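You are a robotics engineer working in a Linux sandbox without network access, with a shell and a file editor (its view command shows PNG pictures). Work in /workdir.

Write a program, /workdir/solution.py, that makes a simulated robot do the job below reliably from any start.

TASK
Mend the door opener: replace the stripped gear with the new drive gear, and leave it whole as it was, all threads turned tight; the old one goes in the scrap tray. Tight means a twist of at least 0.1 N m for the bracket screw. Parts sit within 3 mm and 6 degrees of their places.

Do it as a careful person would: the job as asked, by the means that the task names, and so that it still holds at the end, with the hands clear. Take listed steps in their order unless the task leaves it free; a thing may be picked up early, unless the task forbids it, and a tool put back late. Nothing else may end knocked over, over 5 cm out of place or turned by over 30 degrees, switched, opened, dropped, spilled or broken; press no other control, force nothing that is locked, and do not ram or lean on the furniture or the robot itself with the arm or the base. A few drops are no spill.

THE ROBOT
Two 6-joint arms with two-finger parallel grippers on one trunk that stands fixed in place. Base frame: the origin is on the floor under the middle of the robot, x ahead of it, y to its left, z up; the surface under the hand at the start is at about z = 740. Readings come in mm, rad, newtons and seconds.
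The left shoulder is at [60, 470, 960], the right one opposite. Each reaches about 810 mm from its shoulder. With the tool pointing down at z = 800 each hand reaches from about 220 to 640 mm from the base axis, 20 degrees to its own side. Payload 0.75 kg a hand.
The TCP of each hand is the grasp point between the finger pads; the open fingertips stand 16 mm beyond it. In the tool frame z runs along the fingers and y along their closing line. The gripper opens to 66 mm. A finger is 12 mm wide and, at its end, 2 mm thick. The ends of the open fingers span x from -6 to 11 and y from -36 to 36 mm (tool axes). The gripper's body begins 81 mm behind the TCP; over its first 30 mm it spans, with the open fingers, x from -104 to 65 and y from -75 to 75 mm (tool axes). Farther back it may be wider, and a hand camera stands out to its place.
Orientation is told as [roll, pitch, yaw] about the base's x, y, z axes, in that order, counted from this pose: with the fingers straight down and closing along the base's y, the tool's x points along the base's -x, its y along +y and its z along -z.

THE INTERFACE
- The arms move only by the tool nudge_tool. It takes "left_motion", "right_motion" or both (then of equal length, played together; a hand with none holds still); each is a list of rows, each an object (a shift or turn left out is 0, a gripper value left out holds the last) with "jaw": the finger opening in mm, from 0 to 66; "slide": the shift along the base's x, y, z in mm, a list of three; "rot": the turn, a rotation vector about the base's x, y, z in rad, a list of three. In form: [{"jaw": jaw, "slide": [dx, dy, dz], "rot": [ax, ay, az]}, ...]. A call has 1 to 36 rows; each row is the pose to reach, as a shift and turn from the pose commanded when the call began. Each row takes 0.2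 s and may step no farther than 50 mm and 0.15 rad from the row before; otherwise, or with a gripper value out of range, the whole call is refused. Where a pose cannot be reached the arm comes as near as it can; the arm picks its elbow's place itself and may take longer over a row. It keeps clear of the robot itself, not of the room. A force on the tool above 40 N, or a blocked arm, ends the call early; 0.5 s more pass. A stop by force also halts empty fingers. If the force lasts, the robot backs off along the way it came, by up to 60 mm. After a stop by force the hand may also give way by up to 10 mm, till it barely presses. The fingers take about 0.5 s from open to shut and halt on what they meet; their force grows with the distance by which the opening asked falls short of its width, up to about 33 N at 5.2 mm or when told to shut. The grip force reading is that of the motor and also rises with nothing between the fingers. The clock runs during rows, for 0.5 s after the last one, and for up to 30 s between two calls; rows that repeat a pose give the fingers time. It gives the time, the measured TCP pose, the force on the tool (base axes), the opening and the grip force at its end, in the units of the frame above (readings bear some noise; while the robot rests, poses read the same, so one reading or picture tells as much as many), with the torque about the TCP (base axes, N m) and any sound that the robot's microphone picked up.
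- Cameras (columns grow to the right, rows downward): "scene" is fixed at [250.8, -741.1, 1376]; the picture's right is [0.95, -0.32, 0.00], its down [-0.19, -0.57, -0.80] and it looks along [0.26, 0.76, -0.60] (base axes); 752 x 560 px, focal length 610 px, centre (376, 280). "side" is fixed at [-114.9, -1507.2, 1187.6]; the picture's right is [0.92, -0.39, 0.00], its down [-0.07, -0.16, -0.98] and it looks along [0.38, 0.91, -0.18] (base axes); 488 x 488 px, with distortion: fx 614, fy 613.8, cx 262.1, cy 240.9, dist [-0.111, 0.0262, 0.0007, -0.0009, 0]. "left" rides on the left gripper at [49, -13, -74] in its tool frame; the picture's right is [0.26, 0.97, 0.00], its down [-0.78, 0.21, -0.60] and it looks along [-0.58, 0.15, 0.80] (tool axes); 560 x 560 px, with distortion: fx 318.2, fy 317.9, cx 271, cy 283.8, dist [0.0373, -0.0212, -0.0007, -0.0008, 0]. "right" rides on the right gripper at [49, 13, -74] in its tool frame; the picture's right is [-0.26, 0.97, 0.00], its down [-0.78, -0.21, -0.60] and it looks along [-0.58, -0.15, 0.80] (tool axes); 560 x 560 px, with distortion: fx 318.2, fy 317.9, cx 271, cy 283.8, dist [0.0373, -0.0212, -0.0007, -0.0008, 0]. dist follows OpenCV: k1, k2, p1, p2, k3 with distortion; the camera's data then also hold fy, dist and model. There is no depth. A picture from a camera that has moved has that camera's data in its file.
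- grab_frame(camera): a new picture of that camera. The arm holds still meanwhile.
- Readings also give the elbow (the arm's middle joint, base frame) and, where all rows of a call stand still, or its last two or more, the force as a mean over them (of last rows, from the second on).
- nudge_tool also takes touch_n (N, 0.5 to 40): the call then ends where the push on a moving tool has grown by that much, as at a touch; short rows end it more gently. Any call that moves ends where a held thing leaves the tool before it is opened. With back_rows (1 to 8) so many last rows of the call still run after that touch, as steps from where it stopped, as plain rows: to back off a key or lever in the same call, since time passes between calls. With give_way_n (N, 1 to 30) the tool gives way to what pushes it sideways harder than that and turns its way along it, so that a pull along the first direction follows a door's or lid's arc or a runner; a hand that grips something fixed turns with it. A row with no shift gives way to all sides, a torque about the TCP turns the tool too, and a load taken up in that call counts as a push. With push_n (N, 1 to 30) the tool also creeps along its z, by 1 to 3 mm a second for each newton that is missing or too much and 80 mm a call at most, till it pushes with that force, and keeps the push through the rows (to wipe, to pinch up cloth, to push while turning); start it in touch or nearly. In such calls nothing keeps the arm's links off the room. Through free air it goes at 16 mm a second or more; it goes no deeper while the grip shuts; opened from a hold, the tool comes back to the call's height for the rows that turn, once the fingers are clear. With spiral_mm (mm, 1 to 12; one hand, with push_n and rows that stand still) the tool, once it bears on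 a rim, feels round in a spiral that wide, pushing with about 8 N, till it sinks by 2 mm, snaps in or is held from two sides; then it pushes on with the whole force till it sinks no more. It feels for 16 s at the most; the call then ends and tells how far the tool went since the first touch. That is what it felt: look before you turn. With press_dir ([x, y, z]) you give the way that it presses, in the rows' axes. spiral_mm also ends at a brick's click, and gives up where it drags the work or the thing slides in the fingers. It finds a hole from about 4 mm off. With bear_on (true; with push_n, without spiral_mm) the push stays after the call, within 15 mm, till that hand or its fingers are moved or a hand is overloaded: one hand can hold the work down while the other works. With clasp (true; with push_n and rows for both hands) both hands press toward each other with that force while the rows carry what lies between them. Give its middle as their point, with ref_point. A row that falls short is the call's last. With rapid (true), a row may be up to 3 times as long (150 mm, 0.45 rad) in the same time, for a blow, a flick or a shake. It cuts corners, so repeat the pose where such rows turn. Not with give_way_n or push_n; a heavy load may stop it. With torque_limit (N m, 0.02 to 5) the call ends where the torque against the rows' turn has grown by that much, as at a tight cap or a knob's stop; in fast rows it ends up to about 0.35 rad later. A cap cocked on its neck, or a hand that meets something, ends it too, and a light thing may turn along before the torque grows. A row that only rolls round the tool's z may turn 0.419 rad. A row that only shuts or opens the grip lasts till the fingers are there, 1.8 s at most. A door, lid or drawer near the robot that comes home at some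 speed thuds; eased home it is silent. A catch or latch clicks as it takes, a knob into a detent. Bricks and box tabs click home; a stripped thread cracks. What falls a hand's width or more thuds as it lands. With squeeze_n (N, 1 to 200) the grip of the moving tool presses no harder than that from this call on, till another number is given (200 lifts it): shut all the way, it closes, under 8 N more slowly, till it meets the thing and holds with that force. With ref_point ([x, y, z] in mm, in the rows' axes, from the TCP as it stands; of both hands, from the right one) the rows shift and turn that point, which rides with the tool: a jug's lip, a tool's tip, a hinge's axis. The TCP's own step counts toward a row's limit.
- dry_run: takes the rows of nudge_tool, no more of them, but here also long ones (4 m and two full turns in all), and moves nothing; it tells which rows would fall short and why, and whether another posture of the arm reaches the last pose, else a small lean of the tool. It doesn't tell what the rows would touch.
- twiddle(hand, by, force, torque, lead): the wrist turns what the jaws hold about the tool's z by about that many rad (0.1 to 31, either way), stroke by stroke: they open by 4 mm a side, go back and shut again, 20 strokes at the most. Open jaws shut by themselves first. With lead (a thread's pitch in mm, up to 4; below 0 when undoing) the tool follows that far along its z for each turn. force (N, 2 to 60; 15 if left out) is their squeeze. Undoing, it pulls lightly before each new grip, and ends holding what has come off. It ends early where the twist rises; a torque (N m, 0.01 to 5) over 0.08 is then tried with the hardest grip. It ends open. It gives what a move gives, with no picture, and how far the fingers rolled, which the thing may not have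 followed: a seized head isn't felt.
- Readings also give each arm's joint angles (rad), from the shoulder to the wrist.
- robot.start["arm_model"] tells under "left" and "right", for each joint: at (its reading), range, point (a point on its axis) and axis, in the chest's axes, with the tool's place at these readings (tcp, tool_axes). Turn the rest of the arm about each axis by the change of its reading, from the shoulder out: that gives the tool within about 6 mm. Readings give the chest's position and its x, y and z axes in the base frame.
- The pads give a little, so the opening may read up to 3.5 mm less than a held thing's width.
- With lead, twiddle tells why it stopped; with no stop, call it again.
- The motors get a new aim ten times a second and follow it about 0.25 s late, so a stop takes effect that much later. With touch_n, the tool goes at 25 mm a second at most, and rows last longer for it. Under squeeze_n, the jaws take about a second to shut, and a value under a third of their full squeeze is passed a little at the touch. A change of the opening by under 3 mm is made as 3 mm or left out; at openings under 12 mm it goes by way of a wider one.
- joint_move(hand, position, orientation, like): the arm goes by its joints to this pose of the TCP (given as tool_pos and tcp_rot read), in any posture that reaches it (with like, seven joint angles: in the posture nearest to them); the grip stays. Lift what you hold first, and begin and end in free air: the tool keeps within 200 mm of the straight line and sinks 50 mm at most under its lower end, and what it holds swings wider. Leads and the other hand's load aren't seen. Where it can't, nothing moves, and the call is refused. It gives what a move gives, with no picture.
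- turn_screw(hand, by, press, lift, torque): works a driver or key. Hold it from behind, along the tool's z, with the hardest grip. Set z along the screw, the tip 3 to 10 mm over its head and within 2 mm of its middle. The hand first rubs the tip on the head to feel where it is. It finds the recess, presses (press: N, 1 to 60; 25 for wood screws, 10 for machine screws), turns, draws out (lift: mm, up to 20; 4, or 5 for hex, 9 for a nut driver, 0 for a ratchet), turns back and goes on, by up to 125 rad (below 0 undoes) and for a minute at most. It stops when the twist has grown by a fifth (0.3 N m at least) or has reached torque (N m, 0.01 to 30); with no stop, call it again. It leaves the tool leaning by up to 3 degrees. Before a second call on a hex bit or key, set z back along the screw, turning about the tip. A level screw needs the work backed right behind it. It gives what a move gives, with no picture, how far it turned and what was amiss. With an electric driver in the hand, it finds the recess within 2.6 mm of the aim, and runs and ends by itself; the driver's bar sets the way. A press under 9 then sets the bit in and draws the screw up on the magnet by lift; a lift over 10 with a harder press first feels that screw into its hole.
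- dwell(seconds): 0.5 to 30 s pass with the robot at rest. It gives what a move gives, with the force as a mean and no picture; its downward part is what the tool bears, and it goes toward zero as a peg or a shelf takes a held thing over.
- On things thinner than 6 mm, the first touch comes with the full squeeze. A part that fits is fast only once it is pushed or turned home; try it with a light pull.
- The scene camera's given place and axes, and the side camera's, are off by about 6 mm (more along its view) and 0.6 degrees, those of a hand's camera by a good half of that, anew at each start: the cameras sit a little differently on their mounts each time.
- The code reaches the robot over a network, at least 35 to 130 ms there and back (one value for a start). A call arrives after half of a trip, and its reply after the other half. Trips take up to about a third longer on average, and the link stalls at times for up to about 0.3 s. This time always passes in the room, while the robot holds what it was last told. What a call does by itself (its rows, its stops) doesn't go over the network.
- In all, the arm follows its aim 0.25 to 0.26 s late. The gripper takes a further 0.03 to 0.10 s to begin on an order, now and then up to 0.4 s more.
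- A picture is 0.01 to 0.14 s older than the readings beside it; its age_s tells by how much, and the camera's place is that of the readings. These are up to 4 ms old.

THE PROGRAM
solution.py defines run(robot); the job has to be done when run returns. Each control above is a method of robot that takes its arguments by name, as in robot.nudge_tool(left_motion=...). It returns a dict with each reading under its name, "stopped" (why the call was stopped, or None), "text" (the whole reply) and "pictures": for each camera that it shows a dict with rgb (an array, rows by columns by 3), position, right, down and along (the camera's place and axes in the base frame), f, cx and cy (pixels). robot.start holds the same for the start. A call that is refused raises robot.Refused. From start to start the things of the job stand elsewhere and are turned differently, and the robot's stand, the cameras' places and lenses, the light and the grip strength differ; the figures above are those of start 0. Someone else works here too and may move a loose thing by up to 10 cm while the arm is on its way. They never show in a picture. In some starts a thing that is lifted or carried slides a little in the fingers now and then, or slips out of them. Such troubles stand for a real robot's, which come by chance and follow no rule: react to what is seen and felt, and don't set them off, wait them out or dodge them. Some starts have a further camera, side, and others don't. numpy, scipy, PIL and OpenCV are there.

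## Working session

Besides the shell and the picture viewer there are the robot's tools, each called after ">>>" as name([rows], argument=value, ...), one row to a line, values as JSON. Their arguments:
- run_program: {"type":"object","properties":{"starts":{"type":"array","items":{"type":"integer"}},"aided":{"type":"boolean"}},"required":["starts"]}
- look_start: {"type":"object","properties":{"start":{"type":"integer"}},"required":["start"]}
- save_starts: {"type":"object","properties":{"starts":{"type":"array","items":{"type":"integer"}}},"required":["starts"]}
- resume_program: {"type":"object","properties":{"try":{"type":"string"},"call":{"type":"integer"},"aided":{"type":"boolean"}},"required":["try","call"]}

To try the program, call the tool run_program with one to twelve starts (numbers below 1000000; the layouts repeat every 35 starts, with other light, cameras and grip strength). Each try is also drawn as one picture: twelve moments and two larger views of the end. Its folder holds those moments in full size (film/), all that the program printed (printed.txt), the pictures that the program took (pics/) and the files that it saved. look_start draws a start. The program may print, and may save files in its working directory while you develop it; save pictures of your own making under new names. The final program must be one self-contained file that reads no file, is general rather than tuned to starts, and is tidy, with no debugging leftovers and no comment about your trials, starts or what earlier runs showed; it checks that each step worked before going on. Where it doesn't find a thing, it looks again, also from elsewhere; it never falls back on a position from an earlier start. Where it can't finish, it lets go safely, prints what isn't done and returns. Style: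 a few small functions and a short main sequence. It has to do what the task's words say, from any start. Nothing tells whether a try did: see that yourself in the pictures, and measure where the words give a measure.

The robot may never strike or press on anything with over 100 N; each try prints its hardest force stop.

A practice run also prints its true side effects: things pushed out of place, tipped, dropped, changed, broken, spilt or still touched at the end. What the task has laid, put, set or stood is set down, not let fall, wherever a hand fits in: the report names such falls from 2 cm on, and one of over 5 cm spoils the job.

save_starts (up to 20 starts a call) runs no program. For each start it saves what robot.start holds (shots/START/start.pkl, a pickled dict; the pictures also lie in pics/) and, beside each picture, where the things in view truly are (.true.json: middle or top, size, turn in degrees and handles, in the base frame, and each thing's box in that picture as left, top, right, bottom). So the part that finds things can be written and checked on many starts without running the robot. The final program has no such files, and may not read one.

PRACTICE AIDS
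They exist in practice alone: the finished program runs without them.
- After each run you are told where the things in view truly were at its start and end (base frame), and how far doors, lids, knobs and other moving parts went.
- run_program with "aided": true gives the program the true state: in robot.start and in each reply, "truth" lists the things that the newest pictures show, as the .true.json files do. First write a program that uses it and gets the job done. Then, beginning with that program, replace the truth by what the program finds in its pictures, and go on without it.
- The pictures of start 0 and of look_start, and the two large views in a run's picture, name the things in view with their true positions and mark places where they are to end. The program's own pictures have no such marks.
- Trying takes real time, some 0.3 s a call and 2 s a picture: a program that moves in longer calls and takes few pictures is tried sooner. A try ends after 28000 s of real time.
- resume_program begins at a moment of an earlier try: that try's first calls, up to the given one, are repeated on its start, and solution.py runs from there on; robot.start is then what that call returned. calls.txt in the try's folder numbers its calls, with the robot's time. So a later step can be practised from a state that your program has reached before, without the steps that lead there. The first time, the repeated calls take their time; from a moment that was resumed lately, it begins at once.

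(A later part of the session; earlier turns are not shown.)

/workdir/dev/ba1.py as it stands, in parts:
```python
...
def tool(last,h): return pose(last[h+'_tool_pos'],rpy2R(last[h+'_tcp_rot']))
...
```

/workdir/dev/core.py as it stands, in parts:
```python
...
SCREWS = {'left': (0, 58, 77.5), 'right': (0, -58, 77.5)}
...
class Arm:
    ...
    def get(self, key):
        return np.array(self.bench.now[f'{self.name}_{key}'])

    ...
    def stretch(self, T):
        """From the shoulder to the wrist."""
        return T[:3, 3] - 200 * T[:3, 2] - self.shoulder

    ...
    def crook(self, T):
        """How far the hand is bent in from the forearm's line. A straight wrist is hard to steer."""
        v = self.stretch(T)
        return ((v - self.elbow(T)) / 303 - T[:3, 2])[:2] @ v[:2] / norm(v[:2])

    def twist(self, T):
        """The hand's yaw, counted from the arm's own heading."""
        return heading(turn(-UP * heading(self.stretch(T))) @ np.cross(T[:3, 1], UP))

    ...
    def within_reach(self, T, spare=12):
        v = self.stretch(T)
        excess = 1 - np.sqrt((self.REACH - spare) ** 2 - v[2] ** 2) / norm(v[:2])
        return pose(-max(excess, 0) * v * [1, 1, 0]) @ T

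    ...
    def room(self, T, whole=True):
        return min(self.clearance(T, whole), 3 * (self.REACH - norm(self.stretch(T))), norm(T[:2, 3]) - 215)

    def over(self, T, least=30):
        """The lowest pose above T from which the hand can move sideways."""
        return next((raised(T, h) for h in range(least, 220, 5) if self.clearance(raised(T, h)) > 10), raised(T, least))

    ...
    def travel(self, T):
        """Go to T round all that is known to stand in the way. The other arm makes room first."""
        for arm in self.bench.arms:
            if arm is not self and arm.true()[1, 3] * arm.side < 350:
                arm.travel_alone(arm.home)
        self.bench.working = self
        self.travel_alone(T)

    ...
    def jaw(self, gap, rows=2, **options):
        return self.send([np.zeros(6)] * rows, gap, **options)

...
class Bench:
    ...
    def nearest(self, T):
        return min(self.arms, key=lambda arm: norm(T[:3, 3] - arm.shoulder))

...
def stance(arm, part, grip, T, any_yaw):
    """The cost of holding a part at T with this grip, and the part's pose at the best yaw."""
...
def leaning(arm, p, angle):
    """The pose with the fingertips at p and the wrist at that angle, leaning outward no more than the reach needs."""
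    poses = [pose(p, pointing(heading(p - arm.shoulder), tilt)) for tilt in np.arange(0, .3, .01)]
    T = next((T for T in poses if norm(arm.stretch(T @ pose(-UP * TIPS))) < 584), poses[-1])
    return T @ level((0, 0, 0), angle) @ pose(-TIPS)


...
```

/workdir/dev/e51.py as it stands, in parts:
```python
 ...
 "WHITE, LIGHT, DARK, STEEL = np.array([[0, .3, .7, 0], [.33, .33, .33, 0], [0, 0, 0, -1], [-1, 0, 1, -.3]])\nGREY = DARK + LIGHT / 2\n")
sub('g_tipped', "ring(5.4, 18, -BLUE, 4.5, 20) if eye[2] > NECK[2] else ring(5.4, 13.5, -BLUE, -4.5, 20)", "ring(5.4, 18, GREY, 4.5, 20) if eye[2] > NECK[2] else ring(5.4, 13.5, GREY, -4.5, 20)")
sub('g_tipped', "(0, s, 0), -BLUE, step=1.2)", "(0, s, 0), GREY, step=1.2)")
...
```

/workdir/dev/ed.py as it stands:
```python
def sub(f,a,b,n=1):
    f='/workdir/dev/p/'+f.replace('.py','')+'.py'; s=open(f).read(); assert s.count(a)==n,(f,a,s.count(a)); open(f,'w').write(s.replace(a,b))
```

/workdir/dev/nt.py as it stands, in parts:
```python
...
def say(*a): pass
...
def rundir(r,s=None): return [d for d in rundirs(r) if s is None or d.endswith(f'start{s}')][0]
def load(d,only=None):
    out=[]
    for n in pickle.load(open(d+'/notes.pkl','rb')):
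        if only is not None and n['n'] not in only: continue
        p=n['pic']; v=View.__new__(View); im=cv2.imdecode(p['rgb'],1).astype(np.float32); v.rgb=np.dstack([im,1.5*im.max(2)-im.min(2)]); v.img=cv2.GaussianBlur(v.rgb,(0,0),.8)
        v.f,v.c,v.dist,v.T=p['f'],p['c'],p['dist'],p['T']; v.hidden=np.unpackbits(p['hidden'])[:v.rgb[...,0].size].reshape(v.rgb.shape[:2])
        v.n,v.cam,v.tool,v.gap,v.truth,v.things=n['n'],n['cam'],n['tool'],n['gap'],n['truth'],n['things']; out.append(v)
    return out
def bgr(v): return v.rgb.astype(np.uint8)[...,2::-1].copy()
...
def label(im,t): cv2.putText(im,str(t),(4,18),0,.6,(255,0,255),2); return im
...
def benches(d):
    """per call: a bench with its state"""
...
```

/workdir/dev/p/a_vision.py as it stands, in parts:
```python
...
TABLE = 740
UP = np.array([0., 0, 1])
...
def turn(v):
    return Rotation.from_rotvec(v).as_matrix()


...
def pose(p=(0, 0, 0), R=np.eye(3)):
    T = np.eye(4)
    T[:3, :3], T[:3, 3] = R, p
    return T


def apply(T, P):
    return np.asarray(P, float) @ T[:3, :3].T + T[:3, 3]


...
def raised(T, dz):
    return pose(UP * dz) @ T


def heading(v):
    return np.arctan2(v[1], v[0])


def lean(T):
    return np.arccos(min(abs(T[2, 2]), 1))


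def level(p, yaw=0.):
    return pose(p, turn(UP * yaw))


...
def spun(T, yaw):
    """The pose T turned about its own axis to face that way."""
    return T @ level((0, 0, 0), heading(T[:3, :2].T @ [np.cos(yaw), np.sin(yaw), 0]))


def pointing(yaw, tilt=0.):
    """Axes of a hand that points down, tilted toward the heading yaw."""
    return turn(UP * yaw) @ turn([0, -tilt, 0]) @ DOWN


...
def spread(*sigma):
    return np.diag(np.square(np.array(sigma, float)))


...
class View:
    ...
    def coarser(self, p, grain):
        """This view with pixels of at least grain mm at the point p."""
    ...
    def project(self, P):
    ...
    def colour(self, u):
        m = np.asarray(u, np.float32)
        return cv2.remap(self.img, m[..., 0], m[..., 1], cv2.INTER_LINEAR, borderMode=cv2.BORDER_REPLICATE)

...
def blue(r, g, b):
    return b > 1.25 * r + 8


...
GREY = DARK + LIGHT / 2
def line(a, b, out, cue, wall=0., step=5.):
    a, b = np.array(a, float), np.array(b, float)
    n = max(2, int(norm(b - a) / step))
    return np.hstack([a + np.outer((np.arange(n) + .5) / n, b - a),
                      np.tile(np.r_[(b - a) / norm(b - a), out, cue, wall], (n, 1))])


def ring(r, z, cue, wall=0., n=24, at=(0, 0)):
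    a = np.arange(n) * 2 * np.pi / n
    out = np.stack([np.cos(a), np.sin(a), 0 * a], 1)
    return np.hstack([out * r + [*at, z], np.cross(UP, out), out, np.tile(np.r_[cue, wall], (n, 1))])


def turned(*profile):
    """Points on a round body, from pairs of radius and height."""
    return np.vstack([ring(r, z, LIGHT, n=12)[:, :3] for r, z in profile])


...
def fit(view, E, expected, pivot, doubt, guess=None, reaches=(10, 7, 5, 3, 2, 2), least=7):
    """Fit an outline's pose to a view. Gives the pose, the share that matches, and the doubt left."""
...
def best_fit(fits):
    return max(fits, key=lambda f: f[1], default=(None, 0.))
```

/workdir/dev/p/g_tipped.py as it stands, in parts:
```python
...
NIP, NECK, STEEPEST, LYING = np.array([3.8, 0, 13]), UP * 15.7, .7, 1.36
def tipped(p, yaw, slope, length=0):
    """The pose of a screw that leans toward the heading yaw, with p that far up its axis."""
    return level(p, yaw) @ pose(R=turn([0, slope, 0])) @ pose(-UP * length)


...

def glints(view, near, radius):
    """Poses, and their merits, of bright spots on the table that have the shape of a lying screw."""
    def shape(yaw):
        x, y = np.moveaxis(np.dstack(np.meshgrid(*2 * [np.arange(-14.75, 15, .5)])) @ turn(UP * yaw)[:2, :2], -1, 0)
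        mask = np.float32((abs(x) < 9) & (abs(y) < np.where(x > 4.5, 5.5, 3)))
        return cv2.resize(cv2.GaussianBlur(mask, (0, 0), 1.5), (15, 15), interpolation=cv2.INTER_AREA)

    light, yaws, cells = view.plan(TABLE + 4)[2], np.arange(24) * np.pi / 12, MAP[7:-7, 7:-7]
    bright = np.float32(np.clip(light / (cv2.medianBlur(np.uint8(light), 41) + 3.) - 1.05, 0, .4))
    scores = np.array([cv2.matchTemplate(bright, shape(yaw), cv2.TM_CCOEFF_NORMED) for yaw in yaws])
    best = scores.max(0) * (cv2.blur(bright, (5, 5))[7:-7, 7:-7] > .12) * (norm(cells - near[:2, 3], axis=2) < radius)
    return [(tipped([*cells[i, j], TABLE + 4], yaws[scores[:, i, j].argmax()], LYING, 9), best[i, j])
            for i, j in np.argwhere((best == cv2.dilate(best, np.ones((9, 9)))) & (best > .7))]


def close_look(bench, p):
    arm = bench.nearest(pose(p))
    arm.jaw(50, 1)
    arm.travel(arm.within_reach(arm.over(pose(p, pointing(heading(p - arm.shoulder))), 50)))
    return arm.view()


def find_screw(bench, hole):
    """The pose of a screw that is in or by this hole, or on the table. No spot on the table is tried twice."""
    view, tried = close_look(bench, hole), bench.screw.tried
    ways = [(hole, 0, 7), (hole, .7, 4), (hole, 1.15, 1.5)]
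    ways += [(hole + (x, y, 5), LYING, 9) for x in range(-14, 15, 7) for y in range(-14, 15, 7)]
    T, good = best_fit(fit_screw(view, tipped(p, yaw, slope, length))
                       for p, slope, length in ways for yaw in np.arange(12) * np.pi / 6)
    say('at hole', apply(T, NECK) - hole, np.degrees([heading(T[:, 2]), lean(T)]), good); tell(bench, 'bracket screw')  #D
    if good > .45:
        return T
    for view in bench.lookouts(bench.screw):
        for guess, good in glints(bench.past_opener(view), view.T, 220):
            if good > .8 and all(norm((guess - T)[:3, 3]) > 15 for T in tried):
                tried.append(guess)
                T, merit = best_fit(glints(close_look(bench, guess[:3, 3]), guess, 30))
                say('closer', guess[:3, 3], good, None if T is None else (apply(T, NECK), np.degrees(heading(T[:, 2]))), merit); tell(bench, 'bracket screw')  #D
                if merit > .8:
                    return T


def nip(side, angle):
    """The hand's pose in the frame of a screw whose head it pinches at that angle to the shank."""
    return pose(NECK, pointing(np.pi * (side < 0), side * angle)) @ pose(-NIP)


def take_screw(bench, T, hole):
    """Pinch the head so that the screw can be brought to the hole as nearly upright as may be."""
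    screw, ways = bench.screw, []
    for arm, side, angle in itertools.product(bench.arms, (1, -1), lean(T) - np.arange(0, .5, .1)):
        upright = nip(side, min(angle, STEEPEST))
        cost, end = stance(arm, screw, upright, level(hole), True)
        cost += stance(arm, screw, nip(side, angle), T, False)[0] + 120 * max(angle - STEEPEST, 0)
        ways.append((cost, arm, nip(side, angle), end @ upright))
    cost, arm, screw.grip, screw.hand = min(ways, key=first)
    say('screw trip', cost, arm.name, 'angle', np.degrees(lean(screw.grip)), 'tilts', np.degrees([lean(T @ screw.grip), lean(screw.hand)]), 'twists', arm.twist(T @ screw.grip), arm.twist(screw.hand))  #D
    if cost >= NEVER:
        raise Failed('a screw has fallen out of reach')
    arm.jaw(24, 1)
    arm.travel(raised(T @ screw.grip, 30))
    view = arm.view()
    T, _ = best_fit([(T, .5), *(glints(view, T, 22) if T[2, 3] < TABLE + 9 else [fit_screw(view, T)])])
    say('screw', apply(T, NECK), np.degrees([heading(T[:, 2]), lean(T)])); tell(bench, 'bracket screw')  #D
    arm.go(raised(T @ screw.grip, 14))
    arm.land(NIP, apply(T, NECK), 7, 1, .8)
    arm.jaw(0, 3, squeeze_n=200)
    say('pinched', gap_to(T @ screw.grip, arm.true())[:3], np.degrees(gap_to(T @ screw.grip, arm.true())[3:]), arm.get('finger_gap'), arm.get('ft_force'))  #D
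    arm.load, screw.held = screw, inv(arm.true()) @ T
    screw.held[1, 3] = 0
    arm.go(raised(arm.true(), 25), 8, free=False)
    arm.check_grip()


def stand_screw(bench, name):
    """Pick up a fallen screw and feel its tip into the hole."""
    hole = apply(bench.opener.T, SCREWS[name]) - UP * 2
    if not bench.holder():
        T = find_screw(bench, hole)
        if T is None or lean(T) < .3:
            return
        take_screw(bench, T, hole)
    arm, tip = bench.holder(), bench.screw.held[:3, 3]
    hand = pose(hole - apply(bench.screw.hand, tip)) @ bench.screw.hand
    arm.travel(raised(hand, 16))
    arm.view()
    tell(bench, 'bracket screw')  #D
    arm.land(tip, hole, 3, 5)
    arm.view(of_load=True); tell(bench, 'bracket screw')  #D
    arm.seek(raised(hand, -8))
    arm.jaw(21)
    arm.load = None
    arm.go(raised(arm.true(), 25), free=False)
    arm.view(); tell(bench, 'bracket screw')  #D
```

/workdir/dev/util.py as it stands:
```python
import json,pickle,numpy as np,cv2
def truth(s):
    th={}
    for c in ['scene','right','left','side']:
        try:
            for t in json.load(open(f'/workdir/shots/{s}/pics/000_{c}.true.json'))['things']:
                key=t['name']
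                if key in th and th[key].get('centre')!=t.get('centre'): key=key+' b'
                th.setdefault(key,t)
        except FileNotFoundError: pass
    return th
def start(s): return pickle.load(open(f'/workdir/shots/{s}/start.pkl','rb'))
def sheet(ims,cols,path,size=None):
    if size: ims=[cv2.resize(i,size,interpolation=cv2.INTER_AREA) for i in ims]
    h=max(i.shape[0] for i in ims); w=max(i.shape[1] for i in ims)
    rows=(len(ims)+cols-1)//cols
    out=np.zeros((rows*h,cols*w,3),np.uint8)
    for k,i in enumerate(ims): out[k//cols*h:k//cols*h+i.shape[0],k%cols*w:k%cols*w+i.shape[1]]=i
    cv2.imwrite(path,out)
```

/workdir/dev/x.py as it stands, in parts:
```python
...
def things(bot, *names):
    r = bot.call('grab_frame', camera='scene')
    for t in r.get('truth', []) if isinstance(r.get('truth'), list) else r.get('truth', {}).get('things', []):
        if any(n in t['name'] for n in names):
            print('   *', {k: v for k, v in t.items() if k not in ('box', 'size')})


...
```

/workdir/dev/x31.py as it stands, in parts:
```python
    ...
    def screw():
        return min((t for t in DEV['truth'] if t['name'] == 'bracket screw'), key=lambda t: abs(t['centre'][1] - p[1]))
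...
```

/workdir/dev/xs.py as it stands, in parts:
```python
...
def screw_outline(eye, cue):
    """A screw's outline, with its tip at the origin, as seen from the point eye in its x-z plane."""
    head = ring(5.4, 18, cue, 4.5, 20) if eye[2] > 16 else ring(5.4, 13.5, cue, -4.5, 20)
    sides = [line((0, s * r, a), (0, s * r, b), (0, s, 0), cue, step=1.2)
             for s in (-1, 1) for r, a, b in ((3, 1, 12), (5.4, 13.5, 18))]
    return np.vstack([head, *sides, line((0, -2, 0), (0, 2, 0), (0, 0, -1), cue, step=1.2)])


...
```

>>> resume_program(try="122_start1088", call=571, aided=true)

```text
start 1088: the program ran to its end; ended at 994 s after 35 calls; force stops 0; side effects: none; picture: runs/124_start1088/film.png
truly, at the start (base frame, mm): new drive gear middle [480.0, 429.0, 755.0], turned -46.0 degrees; bearing bracket middle [450.0, 60.0, 818.0], turned -90.0 degrees; chain sprocket middle [450.0, 60.0, 833.0], turned -90.0 degrees; bracket screw middle [450.0, 118.0, 811.0], turned -90.0 degrees; bracket screw middle [450.0, 2.0, 811.0], turned -90.0 degrees; shaft cap middle [450.0, 60.0, 851.0], turned -90.0 degrees; stripped gear middle [450.0, 60.0, 789.0], turned -90.0 degrees; scrap tray inside top [545.0, -194.0, 744.0], turned 16.0 degrees; cross screwdriver middle [352.0, -187.0, 848.0], turned -95.0 degrees; screw block middle [334.0, -126.0, 775.0], turned -77.0 degrees; scrap tray middle [545.0, -194.0, 754.0], turned -74.0 degrees
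truly, at the end (base frame, mm): new drive gear middle [450.0, 60.0, 789.0], turned -129.0 degrees; bearing bracket middle [451.0, 60.0, 818.0], turned -88.0 degrees; chain sprocket middle [304.0, 181.0, 748.0], turned -93.0 degrees; bracket screw middle [450.0, 118.0, 817.0], turned -95.0 degrees; bracket screw middle [441.0, -5.0, 820.0], turned -51.0 degrees; shaft cap middle [343.0, 72.0, 748.0], turned -99.0 degrees; stripped gear middle [546.0, -185.0, 759.0], turned -114.0 degrees; scrap tray inside top [545.0, -194.0, 744.0], turned 16.0 degrees; screw block middle [334.0, -126.0, 775.0], turned -77.0 degrees; cross screwdriver middle [352.0, -187.0, 848.0], turned -95.0 degrees; scrap tray middle [545.0, -194.0, 754.0], turned -74.0 degrees; leaflet middle [787.0, 200.0, 873.0], turned -88.0 degrees
<run_path>.Failed: a screw has fallen out of reach
 560   994 ## FAILED in 9
```

```bash
cd /workdir/dev; grep -v "land\|locate\|route" ../runs/124_*/say.txt | cut -c1-200 | head -30; cat > n5.py <<'EOF'
from nt import *
n,b=list(benches(rundir(124)))[-1]
hole=apply(b.opener.T,SCREWS['right'])-UP*2
print(hole,[a.shoulder for a in b.arms])
T=tipped(hole+(-9,-7,5),np.radians(-142),LYING,9)
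for arm,side,angle in itertools.product(b.arms,(1,-1),lean(T)-np.arange(0,.5,.1)):
    h=T@nip(side,angle)
    print(arm.name,side,round(angle,2),round(norm(arm.stretch(h))),round(norm(arm.stretch(raised(h,40)))),round(arm.twist(h),2),round(arm.crook(h),2),round(stance(arm,b.screw,nip(side,angle),T,False)[0]),round(stance(arm,b.screw,nip(side,min(angle,STEEPEST)),level(hole),True)[0]))
EOF
python3 n5.py
```

```text
 527   953 ## 9 run in the right screw
 538   969   head [-0.41  0.1   0.86] 0.19 True
 538   969    * bracket screw [450.0, 118.0, 817.0] -95.00 0
 538   969    * bracket screw [441.0, -5.0, 820.0] -51.00 78
 541   973   head [-0.43  0.01  0.93] 0.19 True
 541   973    * bracket screw [450.0, 118.0, 817.0] -95.00 0
 541   973    * bracket screw [441.0, -5.0, 820.0] -51.00 78
 544   976   head [-0.19  0.2   1.4 ] 0.25 True
 544   976    * bracket screw [450.0, 118.0, 817.0] -95.00 0
 544   976    * bracket screw [441.0, -5.0, 820.0] -51.00 78
 547   979   head [-0.43 -0.12 -0.09] 0.19 True
 547   979    * bracket screw [450.0, 118.0, 817.0] -95.00 0
 547   979    * bracket screw [441.0, -5.0, 820.0] -51.00 78
 550   982   head [-0.25  0.01  2.35] 0.25 True
 550   982    * bracket screw [450.0, 118.0, 817.0] -95.00 0
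 550   982    * bracket screw [441.0, -5.0, 820.0] -51.00 78
 553   985   head [-0.18  0.09  2.17] 0.25 True
 553   985    * bracket screw [450.0, 118.0, 817.0] -95.00 0
 553   985    * bracket screw [441.0, -5.0, 820.0] -51.00 78
 560   994 at hole [-14.34 -10.62   6.38] [-134.63   77.81] 0.77
 560   994    * bracket screw [450.0, 118.0, 817.0] -95.00 0
 560   994    * bracket screw [441.0, -5.0, 820.0] -51.00 78
 560   994 screw trip 10051.04 right angle 54.90 tilts [22.92 40.11] twists -0.13 2.04
 560   994 Traceback (most recent call last):
  File "solution.py", line 1869, in run
    attempt(bench, action, *args)
    ~~~~~~~^^^^^^^^^^^^^^^^^^^^^^
  File "solution.py", line 1714, in attempt
    return action(bench, *arguments)
  File "solution.py", line 1324, in spin
[439.46   7.32 815.5 ] [array([ 60. , 469.9, 960.1]), array([  60. , -470.1,  960.1])]
left 1 1.36 603 609 -1.56 1.0 10000 50
left 1 1.26 603 609 -1.52 1.0 10000 50
left 1 1.16 604 610 -1.49 1.02 10000 50
left 1 1.06 606 611 -1.45 1.03 10000 50
left 1 0.96 608 613 -1.42 1.06 10000 50
left -1 1.36 603 609 1.57 1.0 10000 10000
left -1 1.26 603 609 1.61 1.0 10000 10000
left -1 1.16 604 610 1.64 1.01 10000 10000
left -1 1.06 605 611 1.68 1.03 10000 10000
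left -1 0.96 607 612 1.71 1.05 10000 10000
right 1 1.36 593 600 2.9 1.0 10000 50
right 1 1.26 573 579 2.89 0.88 10000 50
right 1 1.16 552 559 2.88 0.76 10000 50
right 1 1.06 532 538 2.87 0.64 10000 50
right 1 0.96 512 518 2.86 0.53 10000 50
right -1 1.36 601 607 -0.24 1.0 10000 10000
right -1 1.26 580 587 -0.25 0.89 10 10000
right -1 1.16 560 566 -0.26 0.77 10 10000
right -1 1.06 539 546 -0.27 0.65 15 10000
right -1 0.96 519 525 -0.28 0.54 20 10000
```

```bash
cd /workdir/dev; cat > e52.py <<'EOF'
from ed import sub
sub('e_move', "sorted(np.arange(-5, 6) * .35, key=abs)", "sorted(np.arange(-6, 7) * .35, key=abs)")
EOF
python3 e52.py; python3 n5.py | tail -10; cat >> n5.py <<'EOF'
arm=b.right
for y in np.arange(1.4,3.2,.175):
  for s in (1,-1):
    g=nip(-1,.7); ahead=heading(hole-arm.shoulder)-heading(-g[:,0]); h=spun(level(hole),ahead+s*y)@g
    print(round(s*y,2),round(arm.twist(h),2),round(norm(arm.stretch(raised(h,40)))),round(arm.crook(h),2),round(arm.room(h,False)))
EOF
python3 n5.py | tail -22
```

```text
right 1 1.36 593 600 2.9 1.0 10000 50
right 1 1.26 573 579 2.89 0.88 10000 50
right 1 1.16 552 559 2.88 0.76 10000 50
right 1 1.06 532 538 2.87 0.64 10000 50
right 1 0.96 512 518 2.86 0.53 10000 50
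right -1 1.36 601 607 -0.24 1.0 10000 63
right -1 1.26 580 587 -0.25 0.89 10 63
right -1 1.16 560 566 -0.26 0.77 10 63
right -1 1.06 539 546 -0.27 0.65 15 63
right -1 0.96 519 525 -0.28 0.54 20 63
1.4 1.19 652 1.31 -172
-1.4 -1.19 652 1.31 -172
1.58 1.35 629 1.17 -102
-1.58 -1.35 629 1.17 -102
1.75 1.52 605 1.03 -29
-1.75 -1.52 605 1.03 -29
1.92 1.69 581 0.89 22
-1.92 -1.69 581 0.89 44
2.1 1.88 557 0.74 28
-2.1 -1.88 557 0.74 66
2.28 2.07 535 0.59 34
-2.28 -2.07 535 0.59 60
2.45 2.27 515 0.46 29
-2.45 -2.27 515 0.46 54
2.62 2.48 498 0.34 29
-2.62 -2.48 498 0.34 40
2.8 2.7 485 0.25 29
-2.8 -2.7 485 0.25 21
2.98 2.93 478 0.19 18
-2.98 -2.93 478 0.19 5
3.15 -3.13 475 0.17 2
-3.15 3.13 475 0.17 3
```

```bash
cd /workdir/dev; python3 mp.py from=123:1088:9 last=11 x=x_sync
```

```text
resume 123_start1088 call 525
```

>>> resume_program(try="122_start1088", call=571, aided=true)

```text
start 1088: the program ran to its end; ended at 1354 s after 268 calls; force stops 0; side effects: none; picture: runs/125_start1088/film.png
truly, at the start (base frame, mm): new drive gear middle [480.0, 429.0, 755.0], turned -46.0 degrees; bearing bracket middle [450.0, 60.0, 818.0], turned -90.0 degrees; chain sprocket middle [450.0, 60.0, 833.0], turned -90.0 degrees; bracket screw middle [450.0, 118.0, 811.0], turned -90.0 degrees; bracket screw middle [450.0, 2.0, 811.0], turned -90.0 degrees; shaft cap middle [450.0, 60.0, 851.0], turned -90.0 degrees; stripped gear middle [450.0, 60.0, 789.0], turned -90.0 degrees; scrap tray inside top [545.0, -194.0, 744.0], turned 16.0 degrees; cross screwdriver middle [352.0, -187.0, 848.0], turned -95.0 degrees; screw block middle [334.0, -126.0, 775.0], turned -77.0 degrees; scrap tray middle [545.0, -194.0, 754.0], turned -74.0 degrees
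truly, at the end (base frame, mm): new drive gear middle [450.0, 60.0, 789.0], turned -129.0 degrees; bearing bracket middle [450.0, 60.0, 818.0], turned -88.0 degrees; chain sprocket middle [304.0, 181.0, 748.0], turned -93.0 degrees; bracket screw middle [450.0, 118.0, 817.0], turned -95.0 degrees; bracket screw middle [454.0, 2.0, 816.0], turned -74.0 degrees; shaft cap middle [343.0, 72.0, 748.0], turned -99.0 degrees; stripped gear middle [546.0, -185.0, 759.0], turned -114.0 degrees; scrap tray inside top [545.0, -194.0, 744.0], turned 16.0 degrees; screw block middle [334.0, -126.0, 775.0], turned -77.0 degrees; cross screwdriver middle [352.0, -187.0, 848.0], turned -95.0 degrees; scrap tray middle [545.0, -194.0, 754.0], turned -74.0 degrees; leaflet middle [787.0, 200.0, 873.0], turned -88.0 degrees
Trying again: the right screw was not upright in its hole.
Trying again: the right screw was not upright in its hole.
Trying again: the right screw was not upright in its hole.
<run_path>.Failed: a screw has fallen out of reach
 793  1354 ## FAILED in 9
```

```bash
cd /workdir/dev; grep -v " land \|locate\|route\|stroke" ../runs/125_*/say.txt | cut -c1-160 | sed -n '20,90p'
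```

```text
 560   994 at hole [-14.31 -10.77   6.38] [-134.22   77.74] 0.75
 560   994    * bracket screw [450.0, 118.0, 817.0] -95.00 0
 560   994    * bracket screw [441.0, -5.0, 820.0] -51.00 78
 560   994 screw trip 114.02 right angle 54.83 tilts [22.92 40.11] twists -0.12 -1.88
 569  1016 screw [424.71  -4.55 821.87] [-132.92   77.83]
 569  1016    * bracket screw [450.0, 118.0, 817.0] -95.00 0
 569  1016    * bracket screw [441.0, -5.0, 820.0] -51.00 78
 575  1024     landed [-0.71 -0.4  -0.85] [-3.9 -3.4  1.6] 4
 576  1025 pinched [-0.52 -0.79 -1.3 ] [-0.17  1.08 -0.46] 9.6 [-5.6 -6.8  0.8]
 582  1038    * bracket screw [450.0, 118.0, 817.0] -95.00 0
 582  1038    * bracket screw [449.0, 5.0, 839.0] 152.00 16
 594  1053     landed [ 1.34 -1.45 -3.16] [-3.8 -2.3  1.7] 11
 596  1054    * bracket screw [450.0, 118.0, 817.0] -95.00 0
 596  1054    * bracket screw [451.0, 4.0, 820.0] 151.00 15
 597  1072    seek [-0.77 -1.31 -0.48] [-7.3 -6.  10.1]  None
 602  1077    * bracket screw [450.0, 118.0, 817.0] -95.00 0
 602  1077    * bracket screw [449.0, 4.0, 817.0] 162.00 27
 602  1077 MISSED the right screw was not upright in its hole
 617  1105   head [0.03 0.04 3.24] 0.19 True
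 617  1105    * bracket screw [450.0, 118.0, 817.0] -95.00 0
 617  1105    * bracket screw [449.0, 4.0, 817.0] 162.00 27
 620  1109   head [-0.32 -0.08  4.14] 0.13 True
 620  1109    * bracket screw [450.0, 118.0, 817.0] -95.00 0
 620  1109    * bracket screw [449.0, 4.0, 817.0] 162.00 27
 623  1112   head [-0.6   0.6  -1.85] 0.50 True
 623  1112    * bracket screw [450.0, 118.0, 817.0] -95.00 0
 623  1112    * bracket screw [449.0, 4.0, 817.0] 162.00 27
 626  1115   head [-0.59  0.69 -1.68] 0.13 True
 626  1115    * bracket screw [450.0, 118.0, 817.0] -95.00 0
 626  1115    * bracket screw [449.0, 4.0, 817.0] 162.00 27
 629  1118   head [0.05 0.53 5.87] 0.44 True
 629  1118    * bracket screw [450.0, 118.0, 817.0] -95.00 0
 629  1118    * bracket screw [449.0, 4.0, 817.0] 162.00 27
 632  1121   head [0.11 0.45 6.08] 0.25 True
 632  1121    * bracket screw [450.0, 118.0, 817.0] -95.00 0
 632  1121    * bracket screw [449.0, 4.0, 817.0] 162.00 27
 639  1129 at hole [-1.33  4.75  6.4 ] [102.91  77.84] 0.89
 639  1129    * bracket screw [450.0, 118.0, 817.0] -95.00 0
 639  1129    * bracket screw [449.0, 4.0, 817.0] 162.00 27
 639  1129 screw trip 122.15 left angle 60.65 tilts [17.19 40.11] twists -0.51 -1.87
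 645  1142 screw [438.22  11.95 821.9 ] [109.44  77.85]
 645  1142    * bracket screw [450.0, 118.0, 817.0] -95.00 0
 645  1142    * bracket screw [449.0, 4.0, 817.0] 162.00 27
 651  1151     landed [-0.32  0.27  1.02] [-4.6  7.   0.5] 4
 652  1152 pinched [-0.13  0.47  0.91] [ 0.33 -0.11 -0.1 ] 9.6 [-4.4  6.5  1. ]
 658  1165    * bracket screw [450.0, 118.0, 817.0] -95.00 0
 658  1165    * bracket screw [458.0, 1.0, 843.0] 61.00 30
 669  1179     landed [-0.41 -0.04 -1.99] [-1.5  4.2  2.2] 10
 671  1180    * bracket screw [450.0, 118.0, 817.0] -95.00 0
 671  1180    * bracket screw [458.0, 3.0, 825.0] 60.00 30
 672  1186    seek [-4.24 -3.11 -0.84] [ 1.3 -4.3  1. ]  it sank and bears again, or is held from two sides; the comm None
 677  1191    * bracket screw [450.0, 118.0, 817.0] -95.00 0
 677  1191    * bracket screw [456.0, 3.0, 819.0] 94.00 85
 677  1191 MISSED the right screw was not upright in its hole
 694  1217   head [-0.12  0.24  2.93] 0.63 True
 694  1217    * bracket screw [450.0, 118.0, 817.0] -95.00 0
 694  1217    * bracket screw [456.0, 3.0, 819.0] 94.00 85
 697  1220   head [-0.14  0.22  2.98] 0.25 True
 697  1220    * bracket screw [450.0, 118.0, 817.0] -95.00 0
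 697  1220    * bracket screw [456.0, 3.0, 819.0] 94.00 85
 700  1223   head [0.35 0.02 3.47] 0.31 True
 700  1223    * bracket screw [450.0, 118.0, 817.0] -95.00 0
 700  1223    * bracket screw [456.0, 3.0, 819.0] 94.00 85
 703  1226   head [ 0.15 -0.06  3.16] 0.50 True
 703  1226    * bracket screw [450.0, 118.0, 817.0] -95.00 0
 703  1226    * bracket screw [456.0, 3.0, 819.0] 94.00 85
 706  1229   head [ 0.2  -0.1   3.43] 0.50 True
 706  1229    * bracket screw [450.0, 118.0, 817.0] -95.00 0
 706  1229    * bracket screw [456.0, 3.0, 819.0] 94.00 85
 709  1232   head [0.2  0.18 2.68] 0.31 True
 709  1232    * bracket screw [450.0, 118.0, 817.0] -95.00 0
```

```bash
cd /workdir/dev; grep -v " land \|locate\|route\|stroke\|  head\|450.0, 118" ../runs/125_*/say.txt | cut -c1-160 | uniq -f2 | sed -n '28,60p'; cat > n6.py <<'EOF'
from nt import *
d=rundir(125); ims=[]
for v in load(d,[560,569,582,596,602,639,645,658,671,677]+list(range(710,800))):
    hole=apply(v.things['opener'][0],SCREWS['right'])-UP*2
    im=cv2.resize(bgr(v),None,fx=2,fy=2,interpolation=cv2.INTER_CUBIC)
    u=(v.project(hole+UP*5)*2).astype(int).clip(0,1119); im=cv2.copyMakeBorder(im,120,120,120,120,0)[u[1]:u[1]+240,u[0]:u[0]+240].copy(); ims.append(label(im,v.n))
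sheet(ims[:24],8,'a.png')
EOF
python3 n6.py
```

```text
 677  1191    * bracket screw [456.0, 3.0, 819.0] 94.00 85
 677  1191 MISSED the right screw was not upright in its hole
 694  1217    * bracket screw [456.0, 3.0, 819.0] 94.00 85
 717  1242 at hole [-0.42  1.02  6.37] [-179.52   77.87] 0.57
 717  1242    * bracket screw [456.0, 3.0, 819.0] 94.00 85
 717  1242 screw trip 118.18 left angle 54.95 tilts [22.92 40.11] twists 1.00 -1.87
 723  1254 screw [439.24   7.04 821.85] [-175.61   77.9 ]
 723  1254    * bracket screw [456.0, 3.0, 819.0] 94.00 85
 727  1260     landed [0.32 0.47 1.83] [ 1.  -0.9  2.7] 2
 728  1261 pinched [0.3  0.31 1.42] [ 0.88 -0.16 -0.21] 9.6 [ 0.  -0.5  1.9]
 734  1276    * bracket screw [453.0, 1.0, 839.0] -72.00 21
 745  1291     landed [-0.42 -0.2  -1.82] [-2.4  3.7  1.8] 10
 747  1292    * bracket screw [453.0, 2.0, 822.0] -74.00 21
 748  1299    seek [ 3.28 -0.71 -1.23] [ 2.3 -7.6  4. ]  it sank and bears again, or is held from two sides; the comm None
 753  1304    * bracket screw [454.0, 2.0, 816.0] -74.00 37
 753  1304 MISSED the right screw was not upright in its hole
 770  1330    * bracket screw [454.0, 2.0, 816.0] -74.00 37
 793  1354 at hole [6.41 1.03 8.91] [ 3.03 40.59] 0.73
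 793  1354    * bracket screw [454.0, 2.0, 816.0] -74.00 37
 793  1354 screw trip 10015.42 left angle 17.67 tilts [22.92 17.67] twists 0.82 -0.00
 793  1354 Traceback (most recent call last):
  File "solution.py", line 1869, in run
    attempt(bench, action, *args)
    ~~~~~~~^^^^^^^^^^^^^^^^^^^^^^
  File "solution.py", line 1714, in attempt
    return action(bench, *arguments)
  File "solution.py", line 1324, in spin
    attempt(bench, stand_screw, name)
    ~~~~~~~^^^^^^^^^^^^^^^^^^^^^^^^^^
  File "solution.py", line 1714, in attempt
    return action(bench, *arguments)
  File "solution.py", line 1765, in stand_screw
    return _stand(bench, name)
```

View /workdir/dev/a.png

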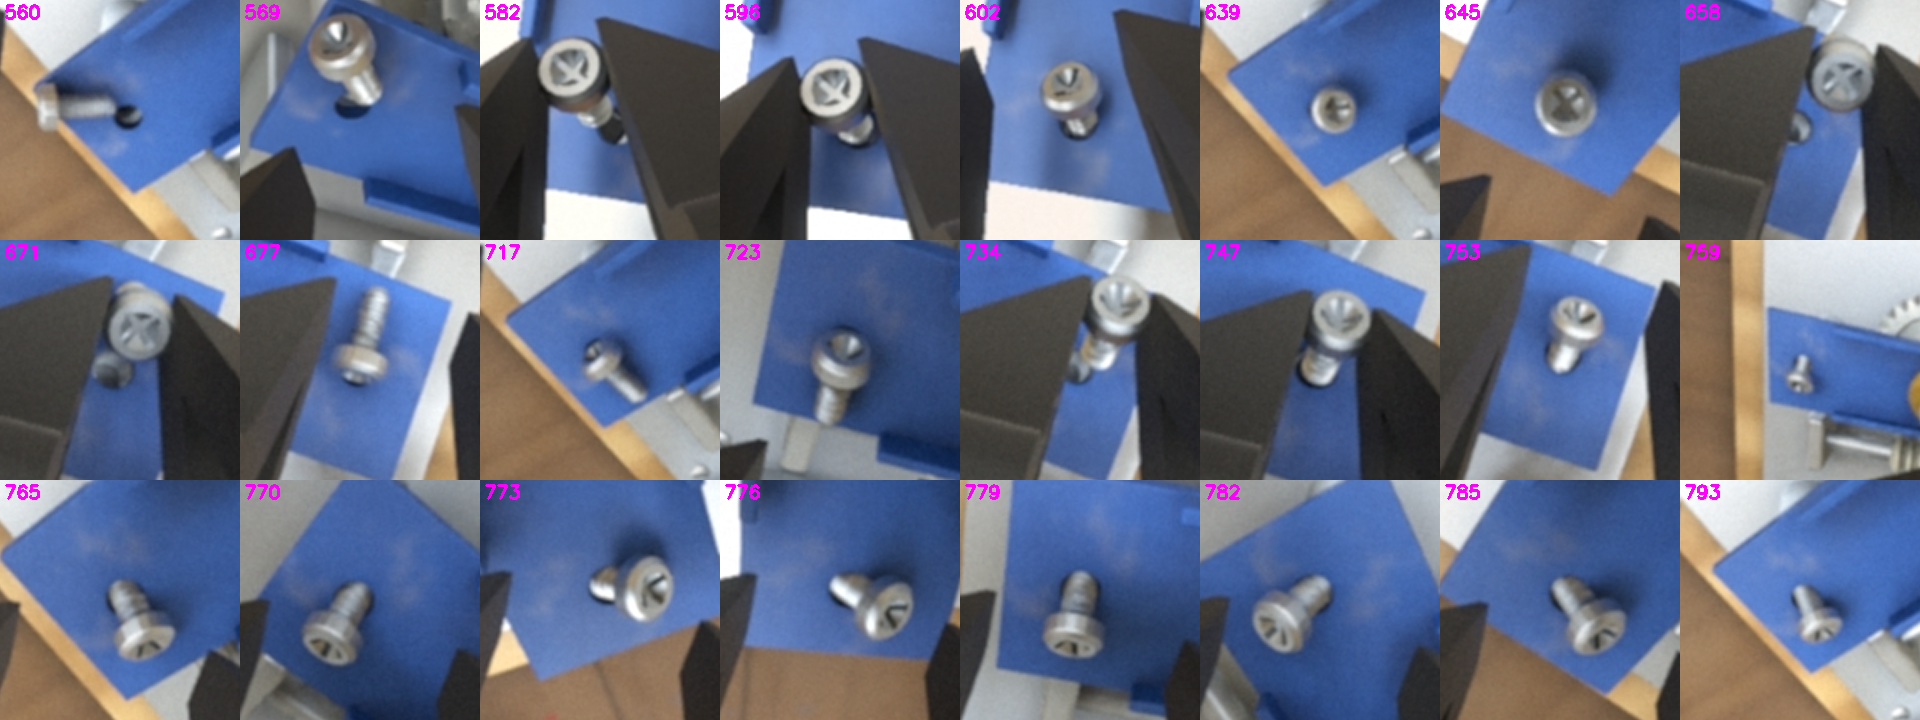

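```bash
cd /workdir/dev; cat > n7.py <<'EOF'
from nt import *
import time
def fit_screw(views, T, zd=1, sd=.1):
    axes = np.kron(np.eye(2), turn(UP * heading(T[:, 2])))
    doubt, merits = axes @ spread(3, 3, zd, .001, sd, .3) @ axes.T, []
    for view in views:
        eye = apply(inv(T), view.T[:3, 3])
        head = ring(5.4, 18, GREY, 4.5, 20) if eye[2] > NECK[2] else ring(5.4, 13.5, GREY, -4.5, 20)
        sides = [line((0, s * r, low), (0, s * r, high), (0, s, 0), GREY, step=1.2)
                 for s in (-1, 1) for r, low, high in ((3, 1, 12), (5.4, 13.5, 18))]
        T, good, doubt = fit(view, np.vstack([head, *sides]), T @ level((0, 0, 0), heading(eye)),
                         apply(T, NECK), doubt+spread(.6,.6,.2,.01,.01,.01), reaches=(5, 4, 3, 2, 2))
        r, g, b, _ = view.colour(view.project(apply(T, turned((3.5, 17), (1, 17), (1, 11)))[None])).T
        merits.append(good * (1 - blue(r, g, b).mean()))
    return tipped(T[:3, 3], heading(T[:, 2]), lean(T)), np.mean(merits)
sets=[(125,1088,(450,60),[(560,569),(560,544),(639,645),(639,617),(623,626),(717,723),(700,703),(793,785),(776,779)])]
for r,s,o in ((116,1072,(450,-140)),(117,1072,(450,-140)),(120,206,(400,10))):
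    L=open(rundir(r,s)+'/say.txt').read().splitlines(); ps=[]; hs=[]
    for l in L:
        if ' head [' in l: hs.append(int(l.split()[0]))
        if 'at hole' in l: ps+= [(int(l.split()[0]),hs[-3]),(int(l.split()[0]),hs[-4])] if hs else []
    sets.append((r,s,o,ps[:6]))
for r,s,o,ps in sets:
    vs={v.n:v for v in load(rundir(r,s),[n for p in ps for n in p])}
    for p in ps:
        v=vs[p[0]]; W=v.things['opener'][0]
        name=min(SCREWS,key=lambda k:norm(apply(W,SCREWS[k])[:2]-v.tool[:2,3])); hole=apply(W,SCREWS[name])-UP*2
        th=np.array([o[0],o[1]+SCREWS[name][1],815.5])
        near=[(np.array(t['centre'])-th,t.get('tilt')) for t in v.truth if t['name']=='bracket screw' and norm(np.array(t['centre'])-th)<25]
        views=[vs[n].coarser(hole,.6) for n in p]
        ways = [(hole, 0, 7), (hole,.4,6), (hole, .7, 4), (hole, 1.15, 1.5)]+[(hole + (x, y, 5), LYING, 9) for x in range(-14, 15, 7) for y in range(-14, 15, 7)]
        out=[]; t0=time.time()
        for zd,sd in ((1,.1),(2,.2)):
            T, good = best_fit(fit_screw(views, tipped(q, yaw, slope, length),zd,sd) for q, slope, length in ways for yaw in np.arange(12) * np.pi / 6)
            out.append(f'| {good:.2f} {(apply(T,UP*9)-hole).round(0)} {np.degrees(lean(T)):.0f} {np.degrees(heading(T[:,2])):.0f}')
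        print(r,p,near,*out,round(time.time()-t0))
EOF
python3 n7.py
```

```text
125 (560, 569) [(array([-9. , -7. ,  4.5]), 78)] | 0.69 [-10.  -7.   4.] 78 -134 | 0.64 [-10.  -7.   4.] 81 -131 11
125 (560, 544) [(array([-9. , -7. ,  4.5]), 78)] | 0.67 [-9. -6.  5.] 77 -135 | 0.62 [-9. -6.  4.] 73 -137 11
125 (639, 645) [(array([-1. ,  2. ,  1.5]), 27)] | 0.73 [ 1. -1.  5.] 76 107 | 0.71 [ 1. -1.  4.] 73 108 11
125 (639, 617) [(array([-1. ,  2. ,  1.5]), 27)] | 0.66 [-0.  3.  2.] 23 132 | 0.69 [-0.  3.  2.] 24 130 11
125 (623, 626) [(array([-1. ,  2. ,  1.5]), 27)] | 0.69 [-1.  3.  2.] 22 118 | 0.75 [-1.  2.  3.] 33 107 11
125 (717, 723) [(array([6. , 1. , 3.5]), 85)] | 0.53 [6. 0. 4.] 79 -177 | 0.55 [6. 0. 4.] 83 -177 11
125 (700, 703) [(array([6. , 1. , 3.5]), 85)] | 0.52 [7. 1. 4.] 75 -172 | 0.57 [7. 0. 4.] 73 -173 10
125 (793, 785) [(array([4. , 0. , 0.5]), 37)] | 0.74 [2. 1. 4.] 43 3 | 0.74 [2. 1. 3.] 43 3 10
125 (776, 779) [(array([4. , 0. , 0.5]), 37)] | 0.55 [2. 0. 3.] 39 0 | 0.72 [ 2. -0.  1.] 44 -2 10
116 (562, 552) [(array([6. , 0. , 3.5]), 66)] | 0.86 [ 5. -1.  4.] 73 -8 | 0.93 [ 5. -1.  3.] 70 -7 10
116 (562, 549) [(array([6. , 0. , 3.5]), 66)] | 0.76 [ 4. -0.  5.] 76 -11 | 0.84 [ 5. -1.  4.] 72 -8 10
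116 (629, 619) [(array([5. , 3. , 3.5]), 65)] | 0.78 [4. 3. 3.] 66 34 | 0.77 [4. 3. 3.] 65 34 10
116 (629, 616) [(array([5. , 3. , 3.5]), 65)] | 0.84 [4. 2. 3.] 66 33 | 0.84 [4. 2. 3.] 66 33 10
116 (698, 688) [(array([-5. , -1. ,  3.5]), 67)] | 0.81 [-5. -1.  4.] 74 -161 | 0.81 [-5. -1.  4.] 69 -160 10
116 (698, 685) [(array([-5. , -1. ,  3.5]), 67)] | 0.84 [-5. -1.  5.] 76 -159 | 0.82 [-5. -1.  3.] 71 -160 10
117 (562, 552) [(array([6. , 0. , 3.5]), 66)] | 0.91 [ 5. -1.  4.] 72 -6 | 0.93 [ 5. -1.  3.] 69 -8 10
117 (562, 549) [(array([6. , 0. , 3.5]), 66)] | 0.83 [ 4. -0.  4.] 74 -8 | 0.91 [ 6. -1.  3.] 62 -7 11
117 (644, 632) [(array([-6. ,  0. ,  3.5]), 66)] | 0.85 [-6. -0.  4.] 67 -175 | 0.81 [-6. -0.  4.] 68 -175 10
117 (644, 629) [(array([-6. ,  0. ,  3.5]), 66)] | 0.80 [-5. -1.  3.] 66 -176 | 0.81 [-5. -1.  3.] 68 -175 10
120 (531, 521) [] | 0.24 [14.  6.  5.] 76 4 | 0.24 [15.  6.  4.] 74 4 10
120 (531, 518) [] | 0.27 [ -5. -12.   5.] 76 -95 | 0.30 [ -5. -12.   5.] 75 -95 10
120 (577, 521) [] | 0.25 [15.  6.  5.] 76 5 | 0.23 [16.  5.  5.] 79 -12 10
120 (577, 518) [] | 0.30 [ -5. -13.   5.] 76 -93 | 0.31 [ 14. -17.   3.] 68 -172 10
120 (677, 667) [(array([-2. ,  3. ,  4.5]), 49)] | 0.78 [-3.  2.  4.] 41 142 | 0.80 [-3.  3.  4.] 42 141 10
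120 (677, 664) [(array([-2. ,  3. ,  4.5]), 49)] | 0.64 [-4.  3.  4.] 40 143 | 0.66 [-4.  3.  3.] 39 143 10
```

```bash
cd /workdir/dev; cat > e53.py <<'EOF'
import re
f='/workdir/dev/p/g_tipped.py'; s=open(f).read()
a=s.index('def fit_screw'); b=s.index('def glints')
s=s[:a]+'''def screw_outline(eye):
    """The outline of a screw as seen from this point, which lies in its x-z plane."""
    head = ring(5.4, 18, GREY, 4.5, 20) if eye[2] > NECK[2] else ring(5.4, 13.5, GREY, -4.5, 20)
    return np.vstack([head, *(line((0, s * r, low), (0, s * r, high), (0, s, 0), GREY, step=1.2)
                              for s in (-1, 1) for r, low, high in ((3, 1, 12), (5.4, 13.5, 18)))])


def fit_screw(views, T):
    """The pose near T that fits a screw on the bracket best in all these views, and how well."""
    axes = np.kron(np.eye(2), turn(UP * heading(T[:, 2])))
    doubt, merits = axes @ spread(3, 3, 2, .001, .2, .3) @ axes.T, []
    for view in views:
        eye = apply(inv(T), view.T[:3, 3])
        T, good, doubt = fit(view, screw_outline(eye), T @ level((0, 0, 0), heading(eye)), apply(T, NECK),
                             doubt + spread(.6, .6, .2, .01, .01, .01), reaches=(5, 4, 3, 2, 2))
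        r, g, b, _ = view.colour(view.project(apply(T, turned((3.5, 17), (1, 17), (1, 11)))[None])).T
        merits.append(good * (1 - blue(r, g, b).mean()))
    return tipped(T[:3, 3], heading(T[:, 2]), lean(T)), np.mean(merits)


'''+s[b:]
open(f,'w').write(s)
from ed import sub
sub('g_tipped','''def close_look(bench, p):
    arm = bench.nearest(pose(p))
    arm.jaw(50, 1)
    arm.travel(arm.within_reach(arm.over(pose(p, pointing(heading(p - arm.shoulder))), 50)))
''','''def close_look(bench, p, angle=0):
    arm = bench.nearest(pose(p))
    arm.jaw(50, 1)
    arm.travel(arm.over(leaning(arm, p, angle), 35))
''')
sub('g_tipped','''    view, tried = close_look(bench, hole), bench.screw.tried
    ways = [(hole, 0, 7), (hole, .7, 4), (hole, 1.15, 1.5)]
''','''    views, tried = [close_look(bench, hole, angle).coarser(hole, .6) for angle in (-1, 1)], bench.screw.tried
    ways = [(hole, 0, 7), (hole, .4, 6), (hole, .7, 4), (hole, 1.15, 1.5)]
''')
sub('g_tipped','best_fit(fit_screw(view, tipped(p, yaw','best_fit(fit_screw(views, tipped(p, yaw')
sub('g_tipped','lean(T) - np.arange(0, .5, .1)','lean(T) - np.arange(-.3, .7, .1)')
sub('g_tipped','''    T, _ = best_fit([(T, .5), *(glints(view, T, 22) if T[2, 3] < TABLE + 9 else [fit_screw(view, T)])])
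''','''    if T[2, 3] < TABLE + 9:
        T, _ = best_fit([(T, 0), *glints(view, T, 22)])
''')
sub('g_tipped',"if T is None or lean(T) < .3:","if T is None or lean(T) < .2:")
EOF
python3 e53.py; python3 mp.py from=123:1088:9 last=11 x=x_sync
```

```text
resume 123_start1088 call 525
```

>>> resume_program(try="122_start1088", call=571, aided=true)

```text
start 1088: the program ran to its end; ended at 1492 s after 331 calls; force stops 1, the hardest at 40 N; side effects: none; picture: runs/126_start1088/film.png
truly, at the start (base frame, mm): new drive gear middle [480.0, 429.0, 755.0], turned -46.0 degrees; bearing bracket middle [450.0, 60.0, 818.0], turned -90.0 degrees; chain sprocket middle [450.0, 60.0, 833.0], turned -90.0 degrees; bracket screw middle [450.0, 118.0, 811.0], turned -90.0 degrees; bracket screw middle [450.0, 2.0, 811.0], turned -90.0 degrees; shaft cap middle [450.0, 60.0, 851.0], turned -90.0 degrees; stripped gear middle [450.0, 60.0, 789.0], turned -90.0 degrees; scrap tray inside top [545.0, -194.0, 744.0], turned 16.0 degrees; cross screwdriver middle [352.0, -187.0, 848.0], turned -95.0 degrees; screw block middle [334.0, -126.0, 775.0], turned -77.0 degrees; scrap tray middle [545.0, -194.0, 754.0], turned -74.0 degrees
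truly, at the end (base frame, mm): new drive gear middle [450.0, 60.0, 789.0], turned -129.0 degrees; bearing bracket middle [451.0, 60.0, 818.0], turned -89.0 degrees; chain sprocket middle [304.0, 181.0, 748.0], turned -93.0 degrees; bracket screw middle [450.0, 118.0, 811.0], turned -104.0 degrees; bracket screw middle [450.0, 2.0, 811.0], turned 64.0 degrees; shaft cap middle [343.0, 72.0, 748.0], turned -99.0 degrees; stripped gear middle [546.0, -185.0, 759.0], turned -114.0 degrees; scrap tray inside top [545.0, -194.0, 744.0], turned 16.0 degrees; screw block middle [334.0, -126.0, 775.0], turned -77.0 degrees; cross screwdriver middle [352.0, -187.0, 848.0], turned -95.0 degrees; leaflet middle [787.0, 200.0, 873.0], turned -88.0 degrees; scrap tray middle [545.0, -194.0, 754.0], turned -74.0 degrees
Trying again: the right screw was not upright in its hole.
 856  1492 ## end 11 cpu 11.01
```

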